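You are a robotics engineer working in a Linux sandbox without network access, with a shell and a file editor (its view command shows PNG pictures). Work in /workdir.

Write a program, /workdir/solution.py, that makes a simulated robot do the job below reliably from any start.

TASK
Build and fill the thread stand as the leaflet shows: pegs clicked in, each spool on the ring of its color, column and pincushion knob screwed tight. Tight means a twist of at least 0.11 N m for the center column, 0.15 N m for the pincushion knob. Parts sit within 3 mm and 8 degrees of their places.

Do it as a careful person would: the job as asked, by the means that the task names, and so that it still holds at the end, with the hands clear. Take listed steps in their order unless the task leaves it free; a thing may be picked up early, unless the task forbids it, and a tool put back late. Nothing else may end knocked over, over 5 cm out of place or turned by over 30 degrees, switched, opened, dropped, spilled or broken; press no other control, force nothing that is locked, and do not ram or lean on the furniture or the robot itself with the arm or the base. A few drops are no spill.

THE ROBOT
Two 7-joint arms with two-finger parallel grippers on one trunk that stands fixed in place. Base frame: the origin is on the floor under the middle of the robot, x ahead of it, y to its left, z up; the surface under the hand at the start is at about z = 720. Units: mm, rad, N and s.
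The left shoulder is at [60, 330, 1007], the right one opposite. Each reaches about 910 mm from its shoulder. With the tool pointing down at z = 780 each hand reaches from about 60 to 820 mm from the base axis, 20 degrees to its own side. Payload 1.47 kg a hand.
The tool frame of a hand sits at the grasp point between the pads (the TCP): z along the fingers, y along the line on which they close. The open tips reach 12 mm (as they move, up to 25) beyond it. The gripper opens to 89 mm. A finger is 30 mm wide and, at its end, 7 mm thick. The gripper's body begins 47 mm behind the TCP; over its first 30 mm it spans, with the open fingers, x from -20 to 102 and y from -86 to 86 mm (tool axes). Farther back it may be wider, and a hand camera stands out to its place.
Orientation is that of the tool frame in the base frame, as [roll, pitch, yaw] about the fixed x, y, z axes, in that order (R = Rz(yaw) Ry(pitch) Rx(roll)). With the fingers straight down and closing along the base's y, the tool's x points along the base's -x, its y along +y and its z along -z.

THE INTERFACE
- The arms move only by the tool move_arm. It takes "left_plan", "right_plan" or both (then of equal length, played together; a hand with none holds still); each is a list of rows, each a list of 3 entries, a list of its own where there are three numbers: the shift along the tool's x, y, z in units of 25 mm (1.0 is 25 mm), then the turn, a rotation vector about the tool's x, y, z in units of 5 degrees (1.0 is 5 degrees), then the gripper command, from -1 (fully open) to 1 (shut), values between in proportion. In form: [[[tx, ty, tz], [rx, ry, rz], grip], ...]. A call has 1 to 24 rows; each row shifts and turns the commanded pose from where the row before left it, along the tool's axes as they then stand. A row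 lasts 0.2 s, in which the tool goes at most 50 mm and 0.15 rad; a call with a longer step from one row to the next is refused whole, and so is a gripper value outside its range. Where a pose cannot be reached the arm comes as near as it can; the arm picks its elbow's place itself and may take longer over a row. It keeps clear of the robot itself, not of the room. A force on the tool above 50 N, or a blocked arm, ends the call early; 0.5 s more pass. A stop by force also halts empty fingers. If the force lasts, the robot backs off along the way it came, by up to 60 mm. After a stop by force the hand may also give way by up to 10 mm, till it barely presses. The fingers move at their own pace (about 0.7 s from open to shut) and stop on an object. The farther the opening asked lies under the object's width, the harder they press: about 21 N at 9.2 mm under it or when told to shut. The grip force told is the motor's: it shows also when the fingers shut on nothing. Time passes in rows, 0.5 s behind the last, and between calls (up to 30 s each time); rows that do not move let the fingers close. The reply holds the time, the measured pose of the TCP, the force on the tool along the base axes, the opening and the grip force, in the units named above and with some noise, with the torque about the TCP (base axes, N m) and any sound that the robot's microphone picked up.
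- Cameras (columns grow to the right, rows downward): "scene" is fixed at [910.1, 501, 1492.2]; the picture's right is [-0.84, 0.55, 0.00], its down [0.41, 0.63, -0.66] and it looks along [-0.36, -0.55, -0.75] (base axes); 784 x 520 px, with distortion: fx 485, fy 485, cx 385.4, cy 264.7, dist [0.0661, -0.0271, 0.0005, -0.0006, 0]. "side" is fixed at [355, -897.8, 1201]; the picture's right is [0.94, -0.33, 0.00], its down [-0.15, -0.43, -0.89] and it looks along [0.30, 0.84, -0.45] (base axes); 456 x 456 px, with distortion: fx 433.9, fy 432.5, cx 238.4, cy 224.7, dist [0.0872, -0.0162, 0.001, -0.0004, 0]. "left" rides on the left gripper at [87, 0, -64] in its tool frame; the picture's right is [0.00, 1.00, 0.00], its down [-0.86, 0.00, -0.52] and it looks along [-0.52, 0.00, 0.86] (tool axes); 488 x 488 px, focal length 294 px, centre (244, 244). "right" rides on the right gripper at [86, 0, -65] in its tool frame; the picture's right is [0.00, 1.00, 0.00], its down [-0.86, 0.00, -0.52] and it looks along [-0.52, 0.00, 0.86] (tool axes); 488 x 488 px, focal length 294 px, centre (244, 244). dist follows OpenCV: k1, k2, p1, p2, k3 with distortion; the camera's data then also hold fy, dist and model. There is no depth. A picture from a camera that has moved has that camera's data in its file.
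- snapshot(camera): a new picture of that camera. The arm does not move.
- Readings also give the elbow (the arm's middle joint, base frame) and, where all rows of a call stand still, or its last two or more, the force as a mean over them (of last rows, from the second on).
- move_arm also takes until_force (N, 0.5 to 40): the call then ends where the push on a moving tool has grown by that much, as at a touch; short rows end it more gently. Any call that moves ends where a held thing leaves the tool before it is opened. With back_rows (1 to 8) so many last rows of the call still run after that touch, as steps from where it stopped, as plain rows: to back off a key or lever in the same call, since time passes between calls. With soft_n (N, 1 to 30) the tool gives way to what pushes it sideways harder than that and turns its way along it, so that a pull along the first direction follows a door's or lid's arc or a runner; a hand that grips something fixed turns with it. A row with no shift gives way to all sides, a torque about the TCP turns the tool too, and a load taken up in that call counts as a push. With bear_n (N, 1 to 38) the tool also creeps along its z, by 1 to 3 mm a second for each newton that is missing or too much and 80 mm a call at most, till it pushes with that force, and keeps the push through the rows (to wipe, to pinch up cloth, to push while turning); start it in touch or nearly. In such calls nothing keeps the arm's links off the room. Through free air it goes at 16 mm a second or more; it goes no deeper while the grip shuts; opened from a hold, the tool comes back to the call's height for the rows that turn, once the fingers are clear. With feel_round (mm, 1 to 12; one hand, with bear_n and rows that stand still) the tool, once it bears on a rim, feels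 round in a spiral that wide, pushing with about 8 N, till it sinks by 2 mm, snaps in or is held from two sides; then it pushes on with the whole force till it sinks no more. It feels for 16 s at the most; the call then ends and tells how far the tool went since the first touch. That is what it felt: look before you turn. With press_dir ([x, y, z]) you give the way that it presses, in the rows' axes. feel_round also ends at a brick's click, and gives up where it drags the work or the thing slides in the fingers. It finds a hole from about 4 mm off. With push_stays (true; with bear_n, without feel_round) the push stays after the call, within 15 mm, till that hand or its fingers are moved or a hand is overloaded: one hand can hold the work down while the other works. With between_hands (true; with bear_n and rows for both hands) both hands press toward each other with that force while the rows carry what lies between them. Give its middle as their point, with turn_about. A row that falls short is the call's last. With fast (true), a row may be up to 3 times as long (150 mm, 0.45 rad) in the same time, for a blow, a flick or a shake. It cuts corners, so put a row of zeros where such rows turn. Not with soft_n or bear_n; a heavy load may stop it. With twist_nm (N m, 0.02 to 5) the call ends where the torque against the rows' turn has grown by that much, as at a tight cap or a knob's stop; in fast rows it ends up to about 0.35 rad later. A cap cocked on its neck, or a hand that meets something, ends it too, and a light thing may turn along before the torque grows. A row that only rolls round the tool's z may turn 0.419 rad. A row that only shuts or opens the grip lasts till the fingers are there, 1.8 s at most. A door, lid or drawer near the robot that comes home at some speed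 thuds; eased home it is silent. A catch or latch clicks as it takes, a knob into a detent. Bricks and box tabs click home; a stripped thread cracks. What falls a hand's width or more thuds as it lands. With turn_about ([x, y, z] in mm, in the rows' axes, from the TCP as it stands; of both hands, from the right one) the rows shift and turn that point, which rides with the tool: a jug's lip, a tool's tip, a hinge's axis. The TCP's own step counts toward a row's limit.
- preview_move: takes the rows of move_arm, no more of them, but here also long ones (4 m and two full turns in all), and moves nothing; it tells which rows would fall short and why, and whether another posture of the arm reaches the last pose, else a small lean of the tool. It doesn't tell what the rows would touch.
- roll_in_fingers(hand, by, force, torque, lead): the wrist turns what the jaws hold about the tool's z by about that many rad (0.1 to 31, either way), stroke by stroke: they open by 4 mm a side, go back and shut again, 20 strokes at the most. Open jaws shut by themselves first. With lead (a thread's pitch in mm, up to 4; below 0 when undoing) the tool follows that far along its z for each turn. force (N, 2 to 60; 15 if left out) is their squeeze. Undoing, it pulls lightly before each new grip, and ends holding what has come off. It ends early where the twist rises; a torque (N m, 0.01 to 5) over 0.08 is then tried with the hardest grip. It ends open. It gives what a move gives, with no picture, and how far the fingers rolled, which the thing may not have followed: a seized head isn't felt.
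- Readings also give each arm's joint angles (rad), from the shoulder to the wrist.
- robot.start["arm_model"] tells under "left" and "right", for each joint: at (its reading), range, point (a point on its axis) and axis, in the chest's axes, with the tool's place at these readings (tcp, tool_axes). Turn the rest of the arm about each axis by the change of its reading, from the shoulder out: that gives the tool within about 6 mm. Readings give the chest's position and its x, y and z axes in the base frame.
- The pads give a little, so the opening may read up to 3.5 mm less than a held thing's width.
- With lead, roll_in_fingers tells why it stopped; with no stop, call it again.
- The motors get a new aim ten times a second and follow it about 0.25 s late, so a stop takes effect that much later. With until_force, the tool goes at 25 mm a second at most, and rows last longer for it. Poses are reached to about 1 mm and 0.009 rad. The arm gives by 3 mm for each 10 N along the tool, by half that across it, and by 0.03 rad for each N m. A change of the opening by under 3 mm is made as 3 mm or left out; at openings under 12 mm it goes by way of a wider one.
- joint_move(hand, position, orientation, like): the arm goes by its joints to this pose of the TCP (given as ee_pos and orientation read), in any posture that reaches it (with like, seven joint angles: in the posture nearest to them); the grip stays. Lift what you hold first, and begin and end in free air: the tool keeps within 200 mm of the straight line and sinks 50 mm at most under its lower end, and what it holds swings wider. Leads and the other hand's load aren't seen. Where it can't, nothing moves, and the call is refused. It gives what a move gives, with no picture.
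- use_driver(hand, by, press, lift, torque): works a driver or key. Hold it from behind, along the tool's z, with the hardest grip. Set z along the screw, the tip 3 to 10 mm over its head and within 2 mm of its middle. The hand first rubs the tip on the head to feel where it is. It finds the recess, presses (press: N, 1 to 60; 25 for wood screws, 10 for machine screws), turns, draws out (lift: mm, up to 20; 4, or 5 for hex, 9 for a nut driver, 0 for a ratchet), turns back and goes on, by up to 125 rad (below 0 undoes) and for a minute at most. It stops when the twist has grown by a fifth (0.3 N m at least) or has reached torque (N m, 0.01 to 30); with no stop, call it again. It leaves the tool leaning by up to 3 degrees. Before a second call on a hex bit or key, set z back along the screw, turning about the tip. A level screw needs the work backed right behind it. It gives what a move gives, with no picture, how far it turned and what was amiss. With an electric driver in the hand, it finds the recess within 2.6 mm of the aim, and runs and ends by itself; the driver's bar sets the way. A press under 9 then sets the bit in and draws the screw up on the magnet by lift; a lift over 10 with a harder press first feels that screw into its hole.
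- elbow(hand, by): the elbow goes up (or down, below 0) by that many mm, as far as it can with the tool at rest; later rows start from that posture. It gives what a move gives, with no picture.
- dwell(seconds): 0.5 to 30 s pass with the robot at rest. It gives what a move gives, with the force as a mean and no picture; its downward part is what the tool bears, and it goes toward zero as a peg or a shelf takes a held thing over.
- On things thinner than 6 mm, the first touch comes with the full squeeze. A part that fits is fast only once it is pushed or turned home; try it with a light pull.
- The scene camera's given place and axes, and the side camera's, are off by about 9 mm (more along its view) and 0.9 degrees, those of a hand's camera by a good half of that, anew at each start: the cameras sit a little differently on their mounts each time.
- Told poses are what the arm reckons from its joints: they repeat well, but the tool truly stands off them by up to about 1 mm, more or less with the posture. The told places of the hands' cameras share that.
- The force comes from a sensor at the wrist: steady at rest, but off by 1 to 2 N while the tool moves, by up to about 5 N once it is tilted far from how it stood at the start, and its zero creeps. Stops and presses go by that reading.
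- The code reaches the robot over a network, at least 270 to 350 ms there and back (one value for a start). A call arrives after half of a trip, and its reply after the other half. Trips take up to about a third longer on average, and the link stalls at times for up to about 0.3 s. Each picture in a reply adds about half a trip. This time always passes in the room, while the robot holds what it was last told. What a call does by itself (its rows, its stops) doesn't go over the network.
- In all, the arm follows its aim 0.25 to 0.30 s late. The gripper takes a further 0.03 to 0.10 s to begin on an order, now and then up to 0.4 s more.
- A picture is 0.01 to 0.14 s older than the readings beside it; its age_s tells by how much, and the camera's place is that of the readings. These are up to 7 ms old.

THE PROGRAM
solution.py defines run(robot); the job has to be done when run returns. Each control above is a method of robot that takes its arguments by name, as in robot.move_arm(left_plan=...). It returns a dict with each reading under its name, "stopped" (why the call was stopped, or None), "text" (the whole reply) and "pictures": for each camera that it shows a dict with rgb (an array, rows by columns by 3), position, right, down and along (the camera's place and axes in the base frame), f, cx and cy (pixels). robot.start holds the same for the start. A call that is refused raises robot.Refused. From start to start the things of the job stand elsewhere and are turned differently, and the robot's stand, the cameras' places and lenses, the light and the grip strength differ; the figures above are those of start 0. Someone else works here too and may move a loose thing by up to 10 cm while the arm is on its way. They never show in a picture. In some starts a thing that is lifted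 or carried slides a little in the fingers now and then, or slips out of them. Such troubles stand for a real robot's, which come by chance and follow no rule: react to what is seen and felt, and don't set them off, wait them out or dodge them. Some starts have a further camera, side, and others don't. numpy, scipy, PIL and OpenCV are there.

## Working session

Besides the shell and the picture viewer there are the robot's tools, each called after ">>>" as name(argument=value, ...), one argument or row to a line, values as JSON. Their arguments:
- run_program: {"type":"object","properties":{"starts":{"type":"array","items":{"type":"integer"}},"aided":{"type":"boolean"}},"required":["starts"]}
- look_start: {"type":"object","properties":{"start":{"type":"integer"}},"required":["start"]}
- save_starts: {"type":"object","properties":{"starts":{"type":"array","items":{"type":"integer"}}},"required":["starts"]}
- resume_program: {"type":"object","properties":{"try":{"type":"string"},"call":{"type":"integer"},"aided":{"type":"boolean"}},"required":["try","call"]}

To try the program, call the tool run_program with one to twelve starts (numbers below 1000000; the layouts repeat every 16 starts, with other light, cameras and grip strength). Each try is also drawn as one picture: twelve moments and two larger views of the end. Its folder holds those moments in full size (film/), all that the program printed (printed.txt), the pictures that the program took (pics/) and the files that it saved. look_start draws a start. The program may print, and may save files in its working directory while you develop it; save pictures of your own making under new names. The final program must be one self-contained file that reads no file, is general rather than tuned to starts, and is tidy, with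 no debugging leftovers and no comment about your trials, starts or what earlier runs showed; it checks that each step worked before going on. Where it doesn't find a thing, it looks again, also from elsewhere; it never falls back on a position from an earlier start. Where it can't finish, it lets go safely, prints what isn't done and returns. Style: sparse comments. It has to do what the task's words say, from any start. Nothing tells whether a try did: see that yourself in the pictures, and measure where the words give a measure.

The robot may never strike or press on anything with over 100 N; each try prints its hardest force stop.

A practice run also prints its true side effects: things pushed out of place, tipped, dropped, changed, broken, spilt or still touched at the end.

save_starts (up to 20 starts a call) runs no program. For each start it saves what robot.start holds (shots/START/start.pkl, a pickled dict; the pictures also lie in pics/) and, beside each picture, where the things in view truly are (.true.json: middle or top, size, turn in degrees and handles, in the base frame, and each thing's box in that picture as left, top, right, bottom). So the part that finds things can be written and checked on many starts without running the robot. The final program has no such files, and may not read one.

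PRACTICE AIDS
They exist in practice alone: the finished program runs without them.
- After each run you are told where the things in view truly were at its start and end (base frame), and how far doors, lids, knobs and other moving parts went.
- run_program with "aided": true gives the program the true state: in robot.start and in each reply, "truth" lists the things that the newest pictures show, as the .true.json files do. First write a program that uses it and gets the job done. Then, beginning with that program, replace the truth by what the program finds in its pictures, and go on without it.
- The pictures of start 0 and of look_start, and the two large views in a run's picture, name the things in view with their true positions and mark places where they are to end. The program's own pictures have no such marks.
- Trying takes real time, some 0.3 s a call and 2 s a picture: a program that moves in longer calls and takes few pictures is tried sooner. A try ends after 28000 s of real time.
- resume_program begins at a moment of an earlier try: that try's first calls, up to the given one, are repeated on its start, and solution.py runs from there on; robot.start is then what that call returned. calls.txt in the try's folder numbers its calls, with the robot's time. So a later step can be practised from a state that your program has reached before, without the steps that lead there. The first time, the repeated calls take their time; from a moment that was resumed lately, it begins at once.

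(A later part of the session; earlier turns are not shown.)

View /workdir/tmp/v.png

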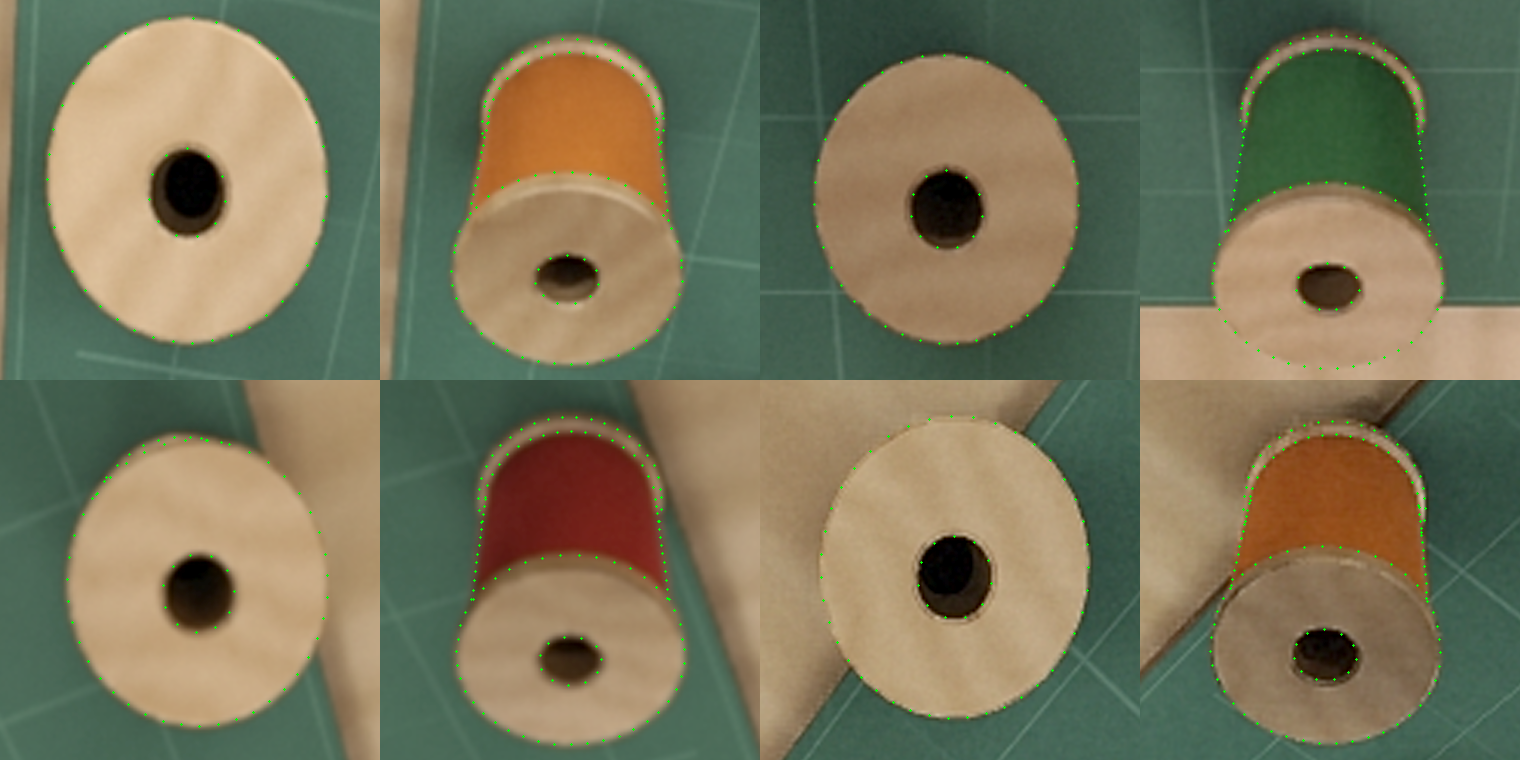

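```bash
cd /workdir; ls; wc -l src/*; cat src/a_head.py src/b_models.py
```

```text
dev
pics
runs
shots
solution.py
src
start0
tmp
   82 src/a_head.py
  124 src/b_models.py
  219 src/c_view.py
  263 src/d_world.py
  158 src/e_arm.py
  217 src/f_plan.py
  431 src/g_job.py
   28 src/z_dbg.py
 1522 total
"""Builds and fills the thread stand with two arms, guided by the hand cameras and by touch."""
import copy
import itertools
from dataclasses import dataclass

import cv2
import numpy as np
from scipy.optimize import least_squares
from scipy.spatial.transform import Rotation

UP = np.array([0.0, 0.0, 1.0])


def rot(vector):
    return cv2.Rodrigues(np.array(vector, float))[0]


def unit(v):
    return v / np.maximum(np.linalg.norm(v, axis=-1, keepdims=True), 1e-9)


def wrap(angle, period=2 * np.pi):
    return (angle + period / 2) % period - period / 2


def heading(angle):
    return np.array([np.cos(angle), np.sin(angle), 0.0])


def swing(a, b):
    """Shortest rotation vector that takes the direction a to b."""
    normal = np.array([a[1] * b[2] - a[2] * b[1], a[2] * b[0] - a[0] * b[2], a[0] * b[1] - a[1] * b[0]])
    sine = np.sqrt(normal @ normal)
    return normal * np.arctan2(sine, a @ b) / max(sine, 1e-12)


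def between(a, b):
    return np.arccos(min(max(a @ b, -1.0), 1.0))


@dataclass
class Pose:
    p: np.ndarray
    R: np.ndarray

    def __call__(self, points):
        return np.asarray(points, float) @ self.R.T + self.p

    def __matmul__(self, other):
        return Pose(self(other.p), self.R @ other.R)

    def inverse(self):
        return Pose(-self.p @ self.R, self.R.T)

    def local(self, points):
        return (points - self.p) @ self.R

    def shifted(self, by):
        return Pose(self.p + by, self.R)

    def turned(self, vector, about):
        Q = rot(vector)
        return Pose(about + Q @ (self.p - about), Q @ self.R)

    @property
    def axis(self):
        return self.R[:, 2]

    @property
    def tilt(self):
        return between(self.axis, UP)

    @property
    def yaw(self):
        x = rot(swing(self.axis, UP)) @ self.R[:, 0]
        return np.arctan2(x[1], x[0])


def standing(p, yaw=0.0):
    return Pose(np.array(p, float), rot(UP * yaw))


# ---------------------------------------------------------------- the parts

COLORS = ["yellow", "orange", "red", "purple", "blue", "green"]


class Solid:
    """A turned shape. The profile runs (radius, height, material from there on) from its underside to its top."""

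    def __init__(self, profile, at=(0.0, 0.0), smooth=()):
        self.r, self.h = np.array([node[:2] for node in profile], float).T
        self.materials = [node[2] for node in profile]
        self.at = np.array([*at, 0.0])
        self.smooth = smooth

    def radius(self, h):
        return np.interp(h, self.h + 1e-6 * np.arange(len(self.h)), self.r, left=-1, right=-1)

    def contains(self, points, margin):
        q = points - self.at
        rho, h = np.hypot(q[..., 0], q[..., 1]), q[..., 2]
        return rho < np.minimum(self.radius(h - margin), self.radius(h + margin)) - margin

    def stretches(self):
        for i in range(len(self.r) - 1):
            dr, dh = self.r[i + 1] - self.r[i], self.h[i + 1] - self.h[i]
            yield self.r[i], self.h[i], dr, dh, np.hypot(dr, dh), self.materials[i]

    def ring(self, r, h, angles):
        return self.at + np.stack(np.broadcast_arrays(r * np.cos(angles), r * np.sin(angles), h), -1)

    def core(self):
        h = np.linspace(self.h[0], self.h[-1], 9)[1:-1, None]
        return self.ring(0.6 * self.radius(h), h, np.arange(6)).reshape(-1, 3)

    def outline(self, eye, step):
        """Points and tangents of the rims and silhouettes, as seen from the eye."""
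        x, y, z = eye - self.at
        for i in np.flatnonzero(self.r):
            angles = np.linspace(0, 2 * np.pi, max(10, int(6.3 * self.r[i] / step)), endpoint=False)
            if i in self.smooth:
                out = x * np.cos(angles) + y * np.sin(angles) - self.r[i]
                facing = np.outer(np.diff(self.h)[i - 1:i + 1], out).T - np.diff(self.r)[i - 1:i + 1] * (z - self.h[i])
                angles = angles[facing.prod(1) < 0]
            yield self.ring(self.r[i], self.h[i], angles), self.ring(1, 0, angles + np.pi / 2) - self.at
        for r, h, dr, dh, length, _ in self.stretches():
            cosine = (r + dr * (z - h) / dh) / max(np.hypot(x, y), 1e-6) if dh else 2
            if abs(cosine) < 1 and length > 2:
                count = max(1, int(length / step))
                t = (np.arange(count) + 0.5) / count
                for angle in np.arctan2(y, x) + np.array([-1, 1]) * np.arccos(cosine):
                    along = (dr * heading(angle) + dh * UP) / length
                    yield self.ring(r + t * dr, h + t * dh, angle), np.tile(along, (count, 1))

    def skin(self, step):
        """Points, normals and materials all over the surface."""
        for r, h, dr, dh, length, material in self.stretches():
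            count = max(1, round(length / step))
            for t in (np.arange(count) + 0.5) / count:
                angles = np.linspace(0, 2 * np.pi, max(6, int(6.3 * (r + t * dr) / step)), endpoint=False)
                normals = (self.ring(dh, -dr, angles + t) - self.at) / length
                yield self.ring(r + t * dr, h + t * dh, angles + t), normals, [material] * len(angles)


class Model:
    def __init__(self, kind, *solids, color=None, step=3.0):
        self.kind, self.solids, self.color, self.step = kind, solids, color, step
        self.height = max(s.h.max() for s in solids)
        self.radius = solids[0].r.max()
        self.middle = UP * self.height / 2
        self.size = np.hypot(self.radius, self.height / 2)
        points, normals, materials = zip(*(piece for s in solids for piece in s.skin(step)))
        self.points, self.normals = np.vstack(points), np.vstack(normals)
        self.materials = np.concatenate(materials)
        angles = np.linspace(0, 2 * np.pi, 24, endpoint=False)
        self.hull = np.vstack([s.ring(r, h, angles) for s in solids for r, h in zip(s.r, s.h)] + [self.points])
        self.cloud = self.hull[np.unique(np.round(self.hull / (1.4 * step)), axis=0, return_index=True)[1]]

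    def hides(self, points, eye):
        """Whether the model stands between the eye and each point, all in its own frame."""
        rays = unit(eye - points)
        reach = np.linalg.norm(points - self.middle, axis=1).max() + self.size
        depths = np.r_[0.8, 1.6, np.arange(2.5, min(reach, 200), 2.5)]
        probes = points[:, None] + rays[:, None] * depths[:, None]
        return np.any([s.contains(probes, 0.15).any(1) for s in self.solids if s.h[-1] > s.h[0]], 0)

    def outline(self, eye, step):
        points, tangents = map(np.vstack, zip(*(piece for s in self.solids for piece in s.outline(eye, step))))
        seen = ~self.hides(points, eye)
        return points[seen], tangents[seen]


BASE_HEIGHT, STUD_TOP, RING_PITCH, RING_RADIUS, PEG_DEPTH = 16.0, 28.0, 62.0, 19.2, 10.0
COLUMN_SHOULDER, DISC, HUB_TOP, PIN_TOP, PIN_PITCH = 66.0, 6.0, 18.0, 22.5, 34.0
RINGS = {color: RING_PITCH * heading(i * np.pi / 3) + BASE_HEIGHT * UP for i, color in enumerate(COLORS)}
PINS = [PIN_PITCH * heading(i * np.pi / 2) + DISC * UP for i in range(4)]

BASE = Model(
    "base",
    Solid([(0, 0, None), (88, 0, None), (88, 13, None), (85, BASE_HEIGHT, "wood"), (0, BASE_HEIGHT, None)]),
    *[Solid([(RING_RADIUS, BASE_HEIGHT, color), (4, BASE_HEIGHT, None)], at=at[:2]) for color, at in RINGS.items()],
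    step=6.0)
COLUMN = Model("column", Solid(
    [(3, 0, "walnut"), (13, 0, "walnut"), (13, 14.5, "walnut"), (10.7, 20, "walnut"), (12, 26, "walnut"),
     (12, COLUMN_SHOULDER, "walnut"), (2.9, COLUMN_SHOULDER, "grey"), (2.9, 93.5, None), (0, 93.5, None)],
    smooth=(2, 3, 4)))
PEG = Model("peg", Solid([(0, 0, "wood"), (3.5, 0, "wood"), (3.5, 66, "wood"), (0, 66, None)]), step=2.5)
HOLDER = Model("holder", Solid([(0, 0, "mat"), (12, 0, "mat"), (12, 15, "mat"), (4, 15, None)]))
RACKED_PEG = Model("peg", Solid(
    [(0, 0, None), (12, 0, "mat"), (12, 15, "mat"), (3.5, 15, "wood"), (3.5, 66, "wood"), (0, 66, None)]), step=2.5)
SPOOLS = {color: Model("spool", Solid(
    [(4, 0, "wood"), (15, 0, "wood"), (15, 3, "wood"), (13.7, 3, color), (13.7, 41, "wood"), (15, 41, "wood"),
     (15, 44, "wood"), (4, 44, None)]), color=color) for color in COLORS}
TIER = Model(
    "tier",
    Solid([(3.3, 0, "wood"), (46, 0, "wood"), (46, DISC, "wood"), (11.7, DISC, "wood"), (11.7, HUB_TOP, "wood"),
           (3.3, HUB_TOP, None)]),
    *[Solid([(2.3, DISC, None), (2.3, PIN_TOP, "grey"), (0, PIN_TOP, None)], at=at[:2]) for at in PINS],
    step=4.0)
BOBBIN = Model("bobbin", Solid([(3, 0, "grey"), (10.3, 0, "grey"), (10.3, 11.5, "grey"), (3, 11.5, None)]), step=2.0)
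KNOB = Model("knob", Solid(
    [(3, 0, "walnut"), (11, 0, "walnut"), (16, 11.5, "pink"), (20.5, 17, "pink"), (21.3, 23, "pink"),
     (19.3, 31.5, "pink"), (10.3, 38.3, "pink"), (0, 40, None)], smooth=(3, 4, 5, 6)))
```

```bash
cd /workdir; cat src/c_view.py src/d_world.py
```

```text
# ---------------------------------------------------------------- the gripper's shape

def tip_reach(width):
    return np.sqrt(55 ** 2 - (width / 2 - 8.8) ** 2) - 29.6


def finger_boxes(width):
    """Low and high corners, in the tool frame, of boxes that enclose the fingers and their links."""
    inner, tip = width / 2, tip_reach(width)
    one = [([-15, inner, tip - 18], [15, inner + 7.5, tip]),
           ([-15, inner, tip - 40], [15, inner + 13, tip - 18]),
           ([-16, inner, tip - 52], [16, inner + 27, tip - 40]),
           ([-20, inner, -95], [20, inner + 42, tip - 52])]
    mirrored = [([lo[0], -hi[1], lo[2]], [hi[0], -lo[1], hi[2]]) for lo, hi in one]
    return np.array(one + mirrored, float)


BODY_BOXES = np.array([([-20, -45, -77], [20, 45, -47]),
                       ([20, -46, -110], [103, 46, -47]),
                       ([-45, -62, -290], [50, 62, -77])], float)


def corners(boxes):
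    return boxes[:, list(itertools.product((0, 1), repeat=3)), [0, 1, 2]]


# ---------------------------------------------------------------- pictures

# Each material is a line of (red/green, blue/green, brightness), as logarithms and relative to the mat.
MATERIALS = {
    "mat": [(0, 0, 0.5), (0.06, 0.02, -1.0)],
    "wood": [(0.59, 0.01, 0.9), (0.72, -0.27, -0.2)],
    "walnut": [(0.76, 0, 0.2), (0.9, -0.18, -0.6)],
    "grey": [(0.52, 0.15, 1.2), (0.49, 0.18, -0.4)],
    "black": [(0.5, 0.18, -0.9), (0.5, 0.18, -2.6)],
    "pink": [(0.76, 0.3, 0.9), (1.02, 0.3, 0)],
    "yellow": [(0.58, -0.44, 0.8), (0.68, -1.14, -0.3)],
    "orange": [(0.88, -0.32, 0.6), (1.22, -0.86, -0.4)],
    "red": [(1.2, 0.15, 0.4), (1.75, 0.08, -0.9)],
    "purple": [(0.7, 0.6, 0.5), (0.92, 0.87, -0.8)],
    "blue": [(0.22, 0.5, 0.5), (-0.1, 0.76, -0.7)],
    "green": [(0.14, -0.11, 0.5), (-0.25, -0.44, -0.6)],
}
LABEL = {name: i for i, name in enumerate(MATERIALS)}
UNSEEN = len(LABEL)
EDGE_BINS = 8


def shades(rgb):
    logs = np.log(cv2.GaussianBlur(rgb.astype(np.float32), (0, 0), 0.7) + 6)
    return np.dstack([logs[..., 0] - logs[..., 1], logs[..., 2] - logs[..., 1], logs.mean(-1)])


def mat_shade(images):
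    shade = np.vstack([shades(rgb)[::4, ::4].reshape(-1, 3) for rgb in images])
    greenish = (shade[:, 0] < -0.25) & (shade[:, 1] < 0.05) & (shade[:, 1] > shade[:, 0])
    return np.median(shade[greenish], 0) if greenish.sum() > 200 else None


def classify(rgb, white):
    weights = np.float32([1, 1, 0.22])
    shade = (shades(rgb) - np.float32(white)) * weights
    distances = []
    for start, end in np.float32(list(MATERIALS.values())) * weights:
        offset, line = shade - start, end - start
        along = np.clip(offset @ line / (line @ line), 0, 1)
        distances.append(((offset - along[..., None] * line) ** 2).sum(-1))
    return np.argmin(distances, 0).astype(np.uint8)


class View:
    """One picture of a hand camera, with its materials and edges."""

    def __init__(self, picture, tool, width, mount, white):
        self.rgb, self.tool, self.width = picture["rgb"], tool, width
        self.f, self.centre = picture["f"], np.array([picture["cx"], picture["cy"]])
        self.limit = np.array(self.rgb.shape[1::-1]) - 1
        u, _, vt = np.linalg.svd(np.array([picture["right"], picture["down"], picture["along"]], float).T)
        self.told = Pose(np.array(picture["position"], float), u @ vt)
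        self.correct(mount)
        self.smooth = cv2.GaussianBlur(np.sqrt(self.rgb.astype(np.float32) + 8), (0, 0), 0.7)
        self.labels = classify(self.rgb, white)
        self.labels[[0, -1]] = self.labels[:, [0, -1]] = UNSEEN
        for box in corners(finger_boxes(width)):
            box[:, 2] = np.maximum(box[:, 2], -50)
            outline = cv2.convexHull(self.project(tool(box)).round().astype(np.int32))
            cv2.fillConvexPoly(self.labels, outline, UNSEEN)
            cv2.polylines(self.labels, [outline], True, UNSEEN, 7)
        gx, gy = (cv2.Sobel(self.smooth, cv2.CV_32F, *order) / 8 for order in ((1, 0), (0, 1)))
        straight, diagonal = (gx * gx - gy * gy).sum(-1), 2 * (gx * gy).sum(-1)
        self.ridges = np.empty((EDGE_BINS, *straight.shape), np.uint8)
        for i, angle in enumerate(np.arange(EDGE_BINS) * 2 * np.pi / EDGE_BINS):
            power = np.maximum(np.cos(angle) * straight + np.sin(angle) * diagonal, 0)
            self.ridges[i] = 255 * cv2.GaussianBlur(power / (power + 0.04), (0, 0), 0.8)

    def correct(self, mount):
        self.camera = self.told @ Pose(mount[:3], rot(mount[3:]))

    def project(self, points):
        q = self.camera.local(points)
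        return q[..., :2] / np.maximum(q[..., 2:], 1) * self.f + self.centre

    def index(self, points):
        pixels = np.clip(self.project(points) + 0.5, 0, self.limit).astype(int)
        return pixels[..., 1], pixels[..., 0]

    def label(self, points):
        return self.labels[self.index(points)]

    def shows(self, model, pose):
        """The share of the model that lies in the picture and not behind the fingers."""
        return (self.label(pose(model.points)) != UNSEEN).mean()

    def normals(self, points, tangents):
        return unit((np.cross(points - self.camera.p, tangents) @ self.camera.R)[:, :2])

    def uncovered(self, points, others):
        seen = np.ones(len(points), bool)
        middle = points.mean(0) if len(points) else self.camera.p
        sight, spread = unit(self.camera.p - middle), np.linalg.norm(points - middle, axis=1).max(initial=0)
        for model, pose in others:
            offset = pose(model.middle) - middle
            if np.linalg.norm(offset - max(offset @ sight, 0) * sight) < model.size + spread:
                seen &= ~model.hides(pose.local(points), pose.local(self.camera.p))
        return seen

    def outline(self, model, pose, others=()):
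        points, tangents = model.outline(pose.local(self.camera.p), 0.75 * model.step)
        points, tangents = pose(points), tangents @ pose.R.T
        seen = self.uncovered(points, others)
        return points[seen], self.normals(points[seen], tangents[seen])

    def surface(self, model, pose, others=()):
        eye = pose.local(self.camera.p)
        seen = ((unit(eye - model.points) * model.normals).sum(1) > 0.3) & (model.materials != None)  # noqa: E711
        seen[seen] = ~model.hides(model.points[seen], eye) if seen.any() else []
        seen[seen] = self.uncovered(pose(model.points[seen]), others)
        return pose(model.points[seen]), model.materials[seen]

    def edges(self, points, normals, reach):
        """For each point, the offset in pixels to the best edge along its normal, and that edge's weight."""
        t = np.arange(-reach - 1.5, reach + 1.6, 0.5)
        at = (self.project(points)[:, None] + t[:, None] * normals[:, None]).astype(np.float32)
        profile = cv2.remap(self.smooth, at[..., 0], at[..., 1], cv2.INTER_LINEAR, borderMode=cv2.BORDER_REPLICATE)
        slope = np.linalg.norm(profile[:, 4:] - profile[:, :-4], axis=-1)
        before, here, after = slope[:, :-2], slope[:, 1:-1], slope[:, 2:]
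        merit = np.sqrt(here) * ((here >= before) & (here > after)) / (1 + (t[3:-3] / reach) ** 2)
        best = (np.arange(len(points)), merit.argmax(1))
        nudge = 0.25 * (before - after)[best] / np.minimum((before - 2 * here + after)[best], -1e-6)
        weight = here[best] / (here[best] + 0.5) * (merit[best] > 0) * (self.label(points) != UNSEEN)
        return t[3:-3][best[1]] + np.clip(nudge, -0.3, 0.3), weight


# ---------------------------------------------------------------- finding and measuring parts

def match(model, pose, views, shifts=np.zeros((1, 3)), others=()):
    """How well the views bear out the model at each shift of the pose, from 0 to 1."""
    hits, counts = {}, {}

    def tally(key, values, seen):
        hits[key] = hits.get(key, 0) + (values * seen).sum(1)
        counts[key] = counts.get(key, 0) + seen.sum(1)

    for view in views:
        points, materials = view.surface(model, pose, others)
        for material in set(materials):
            chosen = points[materials == material]
            thinning = 1 + len(chosen) // 60
            labels = view.label(chosen[::thinning] + shifts[:, None])
            tally(material, labels == LABEL[material], (labels != UNSEEN) * thinning)
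        points, normals = view.outline(model, pose, others)
        bins = np.round(np.arctan2(normals[:, 1], normals[:, 0]) * EDGE_BINS / np.pi).astype(int) % EDGE_BINS
        index = view.index(points + shifts[:, None])
        tally("edge", view.ridges[(bins, *index)] / 255, view.labels[index] != UNSEEN)
    if len(hits) < 2:
        return np.zeros(len(shifts))
    edge = hits.pop("edge") / (counts.pop("edge") + 8)
    weights = np.sqrt(list(counts.values())) + 1e-6
    shares = [(hits[key] + 0.1) / (counts[key] + 1) for key in counts]
    return edge * np.exp((weights * np.log(shares)).sum(0) / weights.sum(0))


def refine(model, pose, views, slack, others=(), axes=np.eye(3), reaches=(5, 4, 3, 2, 2)):
    """Fits the outline to the edges in the views. Slack: the expected error of the pose along and about the axes."""
    frame = np.kron(np.eye(2), axes)
    prior = frame @ np.diag(1 / np.square(slack)) @ frame.T
    moved = np.zeros(6)
    for reach in reaches:
        centre, rows = pose(model.middle), []
        for view in views:
            points, normals = view.outline(model, pose, others)
            if len(points):
                offsets, weights = view.edges(points, normals, reach)
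                q = view.camera.local(points)
                slopes = np.c_[normals, -(normals * q[:, :2]).sum(1) / q[:, 2]] * view.f / q[:, 2:] @ view.camera.R.T
                rows.append(np.c_[slopes, np.cross(points - centre, slopes), offsets, weights * 150 / (len(points) + 30)])
        if not rows:
            break
        rows = np.vstack(rows)
        slopes, offsets, step = rows[:, :6], rows[:, 6], np.zeros(6)
        for scale in np.array([1, 0.7, 0.5, 0.35, 0.25]) * reach:
            weighted = slopes.T * rows[:, 7] / (1 + ((slopes @ step - offsets) / scale) ** 2)
            step = np.linalg.solve(weighted @ slopes + prior, weighted @ offsets - prior @ moved)
        moved += step
        pose = pose.turned(step[3:], centre).shifted(step[:3])
    return pose


def grid(radius, step):
    line = np.arange(-round(radius / step), round(radius / step) + 1) * step
    return np.array([(x, y, 0.0) for x in line for y in line if np.hypot(x, y) <= radius + 1e-6])


def track(model, pose, views, slack, others=(), radius=5.0):
    """The model's pose near a guess, and its match."""
    shifts = grid(radius, max(1.0, radius / 8))
    pose = pose.shifted(shifts[match(model, pose, views, shifts, others).argmax()])
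    pose = refine(model, pose, views, slack, others)
    return pose, match(model, pose, views, others=others)[0]
# ---------------------------------------------------------------- the work place

TABLE_GUESS, MAT_THICKNESS = 720.0, 6.0
LEAFLET_SLOPE, LEAFLET_HEIGHT = np.radians(60), 260.0
AREA = np.array([[380.0, -660.0], [960.0, 660.0]])
FOUND = 0.3


def on_plane(view, pixel, z):
    ray = view.camera.R @ np.r_[(np.asarray(pixel) - view.centre) / view.f, 1]
    return view.camera.p + ray * (z - view.camera.p[2]) / min(ray[2], -0.05)


def spot_rings(view, z):
    """The base's rough pose in one view, and the pixels of the rings that agree with it."""
    blobs = []
    for color in COLORS:
        mask = cv2.morphologyEx(np.uint8(view.labels == LABEL[color]), cv2.MORPH_OPEN, np.ones((3, 3)))
        _, _, stats, centres = cv2.connectedComponentsWithStats(mask)
        blobs += [(color, c, on_plane(view, c, z)) for c, s in zip(centres[1:], stats[1:]) if s[4] > 150]
    best = None, {}
    for (first, _, a), (second, _, b) in itertools.combinations(blobs, 2):
        seen, known = b - a, RINGS[second] - RINGS[first]
        if first == second or abs(np.linalg.norm(seen) / np.linalg.norm(known) - 1) > 0.1:
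            continue
        pose = standing([0, 0, 0], np.arctan2(seen[1], seen[0]) - np.arctan2(known[1], known[0]))
        pose = pose.shifted((a + b) / 2 - pose((RINGS[first] + RINGS[second]) / 2))
        agree = {color: pixel for color, pixel, at in blobs if np.linalg.norm(pose(RINGS[color]) - at) < 7}
        around = view.label(pose([108 * heading(angle) for angle in range(19)]))
        if len(agree) > max(3, len(best[1])) and (around == LABEL["mat"]).sum() > 0.4 * (around != UNSEEN).sum():
            best = pose, agree
    return best


def calibrate(views, z):
    """The camera's error on its mount and the base's pose, from views of the rings. None if too few show them."""
    sights = [(view, *spot_rings(view, z)) for view in views]
    sights = [sight for sight in sights if sight[2]]
    if len(sights) < 4:
        return None
    start = np.r_[np.zeros(6), sights[0][1].p, sights[0][1].yaw]
    slack = np.r_[[10] * 3, [0.02] * 3, 100, 100, 10, 1]

    def solve(guess, marks, scale):
        def errors(x):
            parts = [(x - start) / slack]
            for view, points, pixels, normals in marks:
                view.correct(x[:6])
                error = view.project(standing(x[6:9], x[9])(points)) - pixels
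                parts.append(error.ravel() if normals is None else (error * normals).sum(1))
            return np.concatenate(parts)
        return least_squares(errors, guess, loss="cauchy", f_scale=scale, x_scale=slack).x

    x = solve(start, [(view, [RINGS[c] for c in rings], np.array(list(rings.values())), None)
                      for view, _, rings in sights], 3.0)
    spokes = np.array([heading(angle) for angle in np.linspace(0, 2 * np.pi, 40, endpoint=False)] * 6)
    points = np.repeat(list(RINGS.values()), 40, 0) + RING_RADIUS * spokes
    inner = np.hypot(*points[:, :2].T) < 76
    points, tangents = points[inner], np.cross(UP, spokes[inner])
    for reach in (4, 3, 2):
        base, marks = standing(x[6:9], x[9]), []
        for view, _, _ in sights:
            view.correct(x[:6])
            normals = view.normals(base(points), tangents @ base.R.T)
            offsets, weights = view.edges(base(points), normals, reach)
            pixels = view.project(base(points)) + offsets[:, None] * normals
            marks.append((view, points, pixels, normals * weights[:, None]))
        x = solve(x, marks, 0.4)
    return x[:6], standing(x[6:9], x[9])


def floor_map(views, material, z, step):
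    """Cells on a level, and the share of the views that show the material at each."""
    xs, ys = (np.arange(lo, hi, step) for lo, hi in AREA.T)
    cells = np.stack(np.broadcast_arrays(xs[:, None], ys, z), -1)
    labels = np.array([view.label(cells) for view in views])
    return cells, (labels == LABEL[material]).sum(0) / np.maximum((labels != UNSEEN).sum(0), 1)


def largest_patch(mask):
    count, patches, stats, _ = cv2.connectedComponentsWithStats(
        cv2.morphologyEx(np.uint8(mask), cv2.MORPH_OPEN, np.ones((3, 3))))
    return patches == (1 + stats[1:, 4].argmax() if count > 1 else -1)


@dataclass(eq=False)
class Part:
    model: Model
    pose: Pose = None
    seat: object = None
    inspected: bool = False

    @property
    def name(self):
        return f"{self.model.color} spool" if self.model.color else self.model.kind

    @property
    def centre(self):
        return self.pose(self.model.middle)


class World:
    """What stands where."""

    def __init__(self, base, views):
        self.base = base
        self.mat_z = base.p[2]
        self.table_z = self.mat_z - MAT_THICKNESS
        cells, share = floor_map(views, "mat", self.mat_z, 2.0)
        centre, size, angle = cv2.minAreaRect(np.float32(cells[largest_patch(share > 0.5)][:, :2]))
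        self.mat, self.mat_size = standing([*centre, self.mat_z], np.radians(angle)), np.array(size) + 2
        self.leaflet, self.leaflet_width = self.find_leaflet(views)
        self.leaflet_points = self.cover_leaflet()
        self.holders = []
        self.parts = []

    def find_leaflet(self, views):
        cells, share = floor_map(views, "grey", self.table_z, 2.0)
        patch = largest_patch((share > 0.5) & (cells[..., 0] > self.base.p[0] + BASE.radius))
        columns = np.flatnonzero(patch.any(0))
        if len(columns) < 50:
            return None, 0
        x, y = cells[patch.argmax(0)[columns], columns, :2].T
        front = x < np.median(x) + 15
        for tolerance in (6, 4, 3, 3):
            line = np.polyfit(y[front], x[front], 1)
            front = np.abs(np.polyval(line, y) - x) < tolerance
        front = np.abs(np.polyval(line, y) - x) < 14
        middle = (y[front].min() + y[front].max()) / 2
        return standing([np.polyval(line, middle) - 1, middle, self.table_z], -np.arctan(line[0])), np.ptp(y[front])

    def cover_leaflet(self):
        if self.leaflet is None:
            return np.zeros((0, 3))
        half, points = self.leaflet_width / 2, []
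        for z in np.arange(0, LEAFLET_HEIGHT, 6.0):
            x = z / np.tan(LEAFLET_SLOPE)
            points += [(x, y, z) for y in np.linspace(-half, half, 60)]
            points += [(back, y, z) for back in np.arange(x, 200, 12) for y in (-half, half)]
        return self.leaflet(points)

    def on_leaflet(self, points):
        if self.leaflet is None:
            return np.zeros(points.shape[:-1], bool)
        q = self.leaflet.local(points)
        return (q[..., 0] > 0) & (np.abs(q[..., 1]) < self.leaflet_width / 2)

    def inside_mat(self, points):
        return (self.mat_size / 2 - np.abs(self.mat.local(points)[..., :2])).min(-1)

    def ground(self, points):
        """The height of whatever lies under the points: table, mat or base."""
        on_base = np.linalg.norm((points - self.base.p)[..., :2], axis=-1) < BASE.radius
        return self.table_z + MAT_THICKNESS * (self.inside_mat(points) > 0) + BASE_HEIGHT * on_base

    def things(self, *left_out):
        return ([(BASE, self.base)] + [(HOLDER, pose) for pose in self.holders]
                + [(part.model, part.pose) for part in self.parts if part.pose and part not in left_out])

    def holder_of(self, part):
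        return next((pose for pose in self.holders if np.linalg.norm(pose.p - part.pose.p) < 6), None)

    def level_under(self, model, pose):
        """The ground's height under the part, or None where it straddles an edge."""
        points = pose(model.hull)
        heights = self.ground(points[:, None] + np.array([[2, 2, 0], [-2, -2, 0], [2, -2, 0], [-2, 2, 0]]))
        return heights.max() if np.ptp(heights) < 1 else None

    def settle(self, model, pose, views, others=(), radius=5.0):
        """Measures a loose part, knowing that on even ground it must stand or lie level."""
        pose, score = track(model, pose, views, [8, 8, 4, 0.2, 0.2, 0.3], others, radius)
        level = self.level_under(model, pose)
        rest = min(rest_tilts(model), key=lambda tilt: abs(tilt - pose.tilt))
        if level is not None and abs(rest - pose.tilt) < 0.35:
            sideways = unit(np.cross(UP, pose.axis))
            flat = pose.turned(sideways * (rest - pose.tilt), pose(model.middle))
            flat = flat.shifted(UP * (level - flat(model.hull)[:, 2].min()))
            flat, flat_score = track(model, flat, views, [8, 8, 0.7, 0.006, 0.006, 0.3], others, 3.0)
            if flat_score > 0.8 * score:
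                return flat, flat_score
        return pose, score

    def search(self, model, views, others, count=1, near=None, radius=130):
        """Up to count places where the views show such a part, best first."""
        plain = Model("tier", model.solids[0], step=model.step) if model is TIER else model
        spacing = 48 if model is TIER else 24
        hints = []
        for spot in self.likely_spots(model, views, spacing):
            if near is not None and np.linalg.norm((spot - near)[:2]) > radius + spacing:
                continue
            shifts = grid(0.72 * spacing, 2.4)
            shifts[:, 2] = self.ground(spot + shifts)
            shifts = shifts[~self.on_leaflet(spot + shifts)]
            close = closest_views(views, spot + UP * self.mat_z)
            for pose in rest_poses(model) if len(shifts) else ():
                pose = pose.shifted(spot + UP * shifts[0, 2])
                scores = match(plain, pose, close, shifts - UP * shifts[0, 2])
                hints.append((scores.max(), pose.shifted(shifts[scores.argmax()] - UP * shifts[0, 2])))
        found, tried, others = [], [], list(others)
        for score, pose in sorted(hints, key=lambda hint: -hint[0]):
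            centre = pose(model.middle)
            alike = [between(pose.axis, old.axis) for old in tried if np.linalg.norm(old(model.middle) - centre) < 14]
            if len(tried) > 4 + 4 * count or score < 0.1:
                break
            if len(alike) > 2 or min(alike, default=1) < 0.4 or any(overlap(model, pose, *other) for other in others):
                continue
            tried.append(pose)
            close = closest_views(views, centre)
            if model is TIER:
                pose, _ = self.settle(plain, pose, close, others)
                pose = max((pose @ standing([0, 0, 0], yaw) for yaw in np.radians(np.arange(0, 90, 3))),
                           key=lambda turned: match(model, turned, close)[0])
            found.append(self.settle(model, pose, close, others, 3.0))
        chosen = []
        for pose, score in sorted(found, key=lambda hit: -hit[1]):
            if score > FOUND and len(chosen) < count and not any(overlap(model, pose, *other) for other in others):
                chosen.append((pose, score))
                others.append((model, pose))
        return chosen

    def likely_spots(self, model, views, spacing):
        material = model.color or {"column": "walnut", "knob": "pink", "bobbin": "grey"}.get(model.kind, "wood")
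        height = 45 if model is RACKED_PEG else {"knob": 22, "spool": 15}.get(model.kind, 4)
        cells, share = floor_map(views, material, self.mat_z + height, 3.0)
        if model.kind == "peg":
            share = share * (self.inside_mat(cells) > 0)
        share = cv2.blur(share * ~self.on_leaflet(cells), (2, 2) if model.kind == "peg" else (3, 3))
        size = spacing // 3
        best = cv2.dilate(share, np.ones((size, size)), anchor=(size // 2, size // 2))[::size, ::size]
        spots = cells[::size, ::size] * [1, 1, 0]
        if model in (RACKED_PEG, TIER):
            best[np.linalg.norm((spots - self.base.p)[..., :2], axis=-1) < BASE.radius - 20] = 0
        return spots[best > 0.4]


def closest_views(views, point, count=4):
    showing = [view for view in views if (view.label(point + grid(10, 10)) != UNSEEN).any()]
    return sorted(showing, key=lambda view: np.linalg.norm(view.camera.p - point))[:count]


def rest_tilts(model):
    return {RACKED_PEG: [0], TIER: [0], KNOB: [0, 1.12], COLUMN: [0, 1.585]}.get(model, [0, np.pi / 2, np.pi])


def rest_poses(model):
    """The ways in which a part can stand or lie, with its middle over the origin."""
    turns = {COLUMN: range(0, 360, 12), KNOB: range(0, 360, 30), PEG: range(0, 180, 6)}.get(model, range(0, 180, 15))
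    poses = []
    for tilt in rest_tilts(model)[:2]:
        for turn in np.radians(turns) if tilt else [0]:
            pose = Pose(np.zeros(3), rot(heading(turn) * tilt))
            poses.append(pose.shifted(-pose(model.middle) * [1, 1, 0] - UP * pose(model.hull)[:, 2].min()))
    return poses


def overlap(model, pose, other, other_pose):
    distance = np.linalg.norm(pose(model.middle) - other_pose(other.middle))
    if other is HOLDER or distance > model.size + other.size:
        return False
    if model is other and distance < 1.5 * min(model.radius, model.height / 2):
        return True
    return any(b.solids[0].contains(q.local(p(a.solids[0].core())), 0).mean() > 0.2
               for a, p, b, q in ((model, pose, other, other_pose), (other, other_pose, model, pose)))
```

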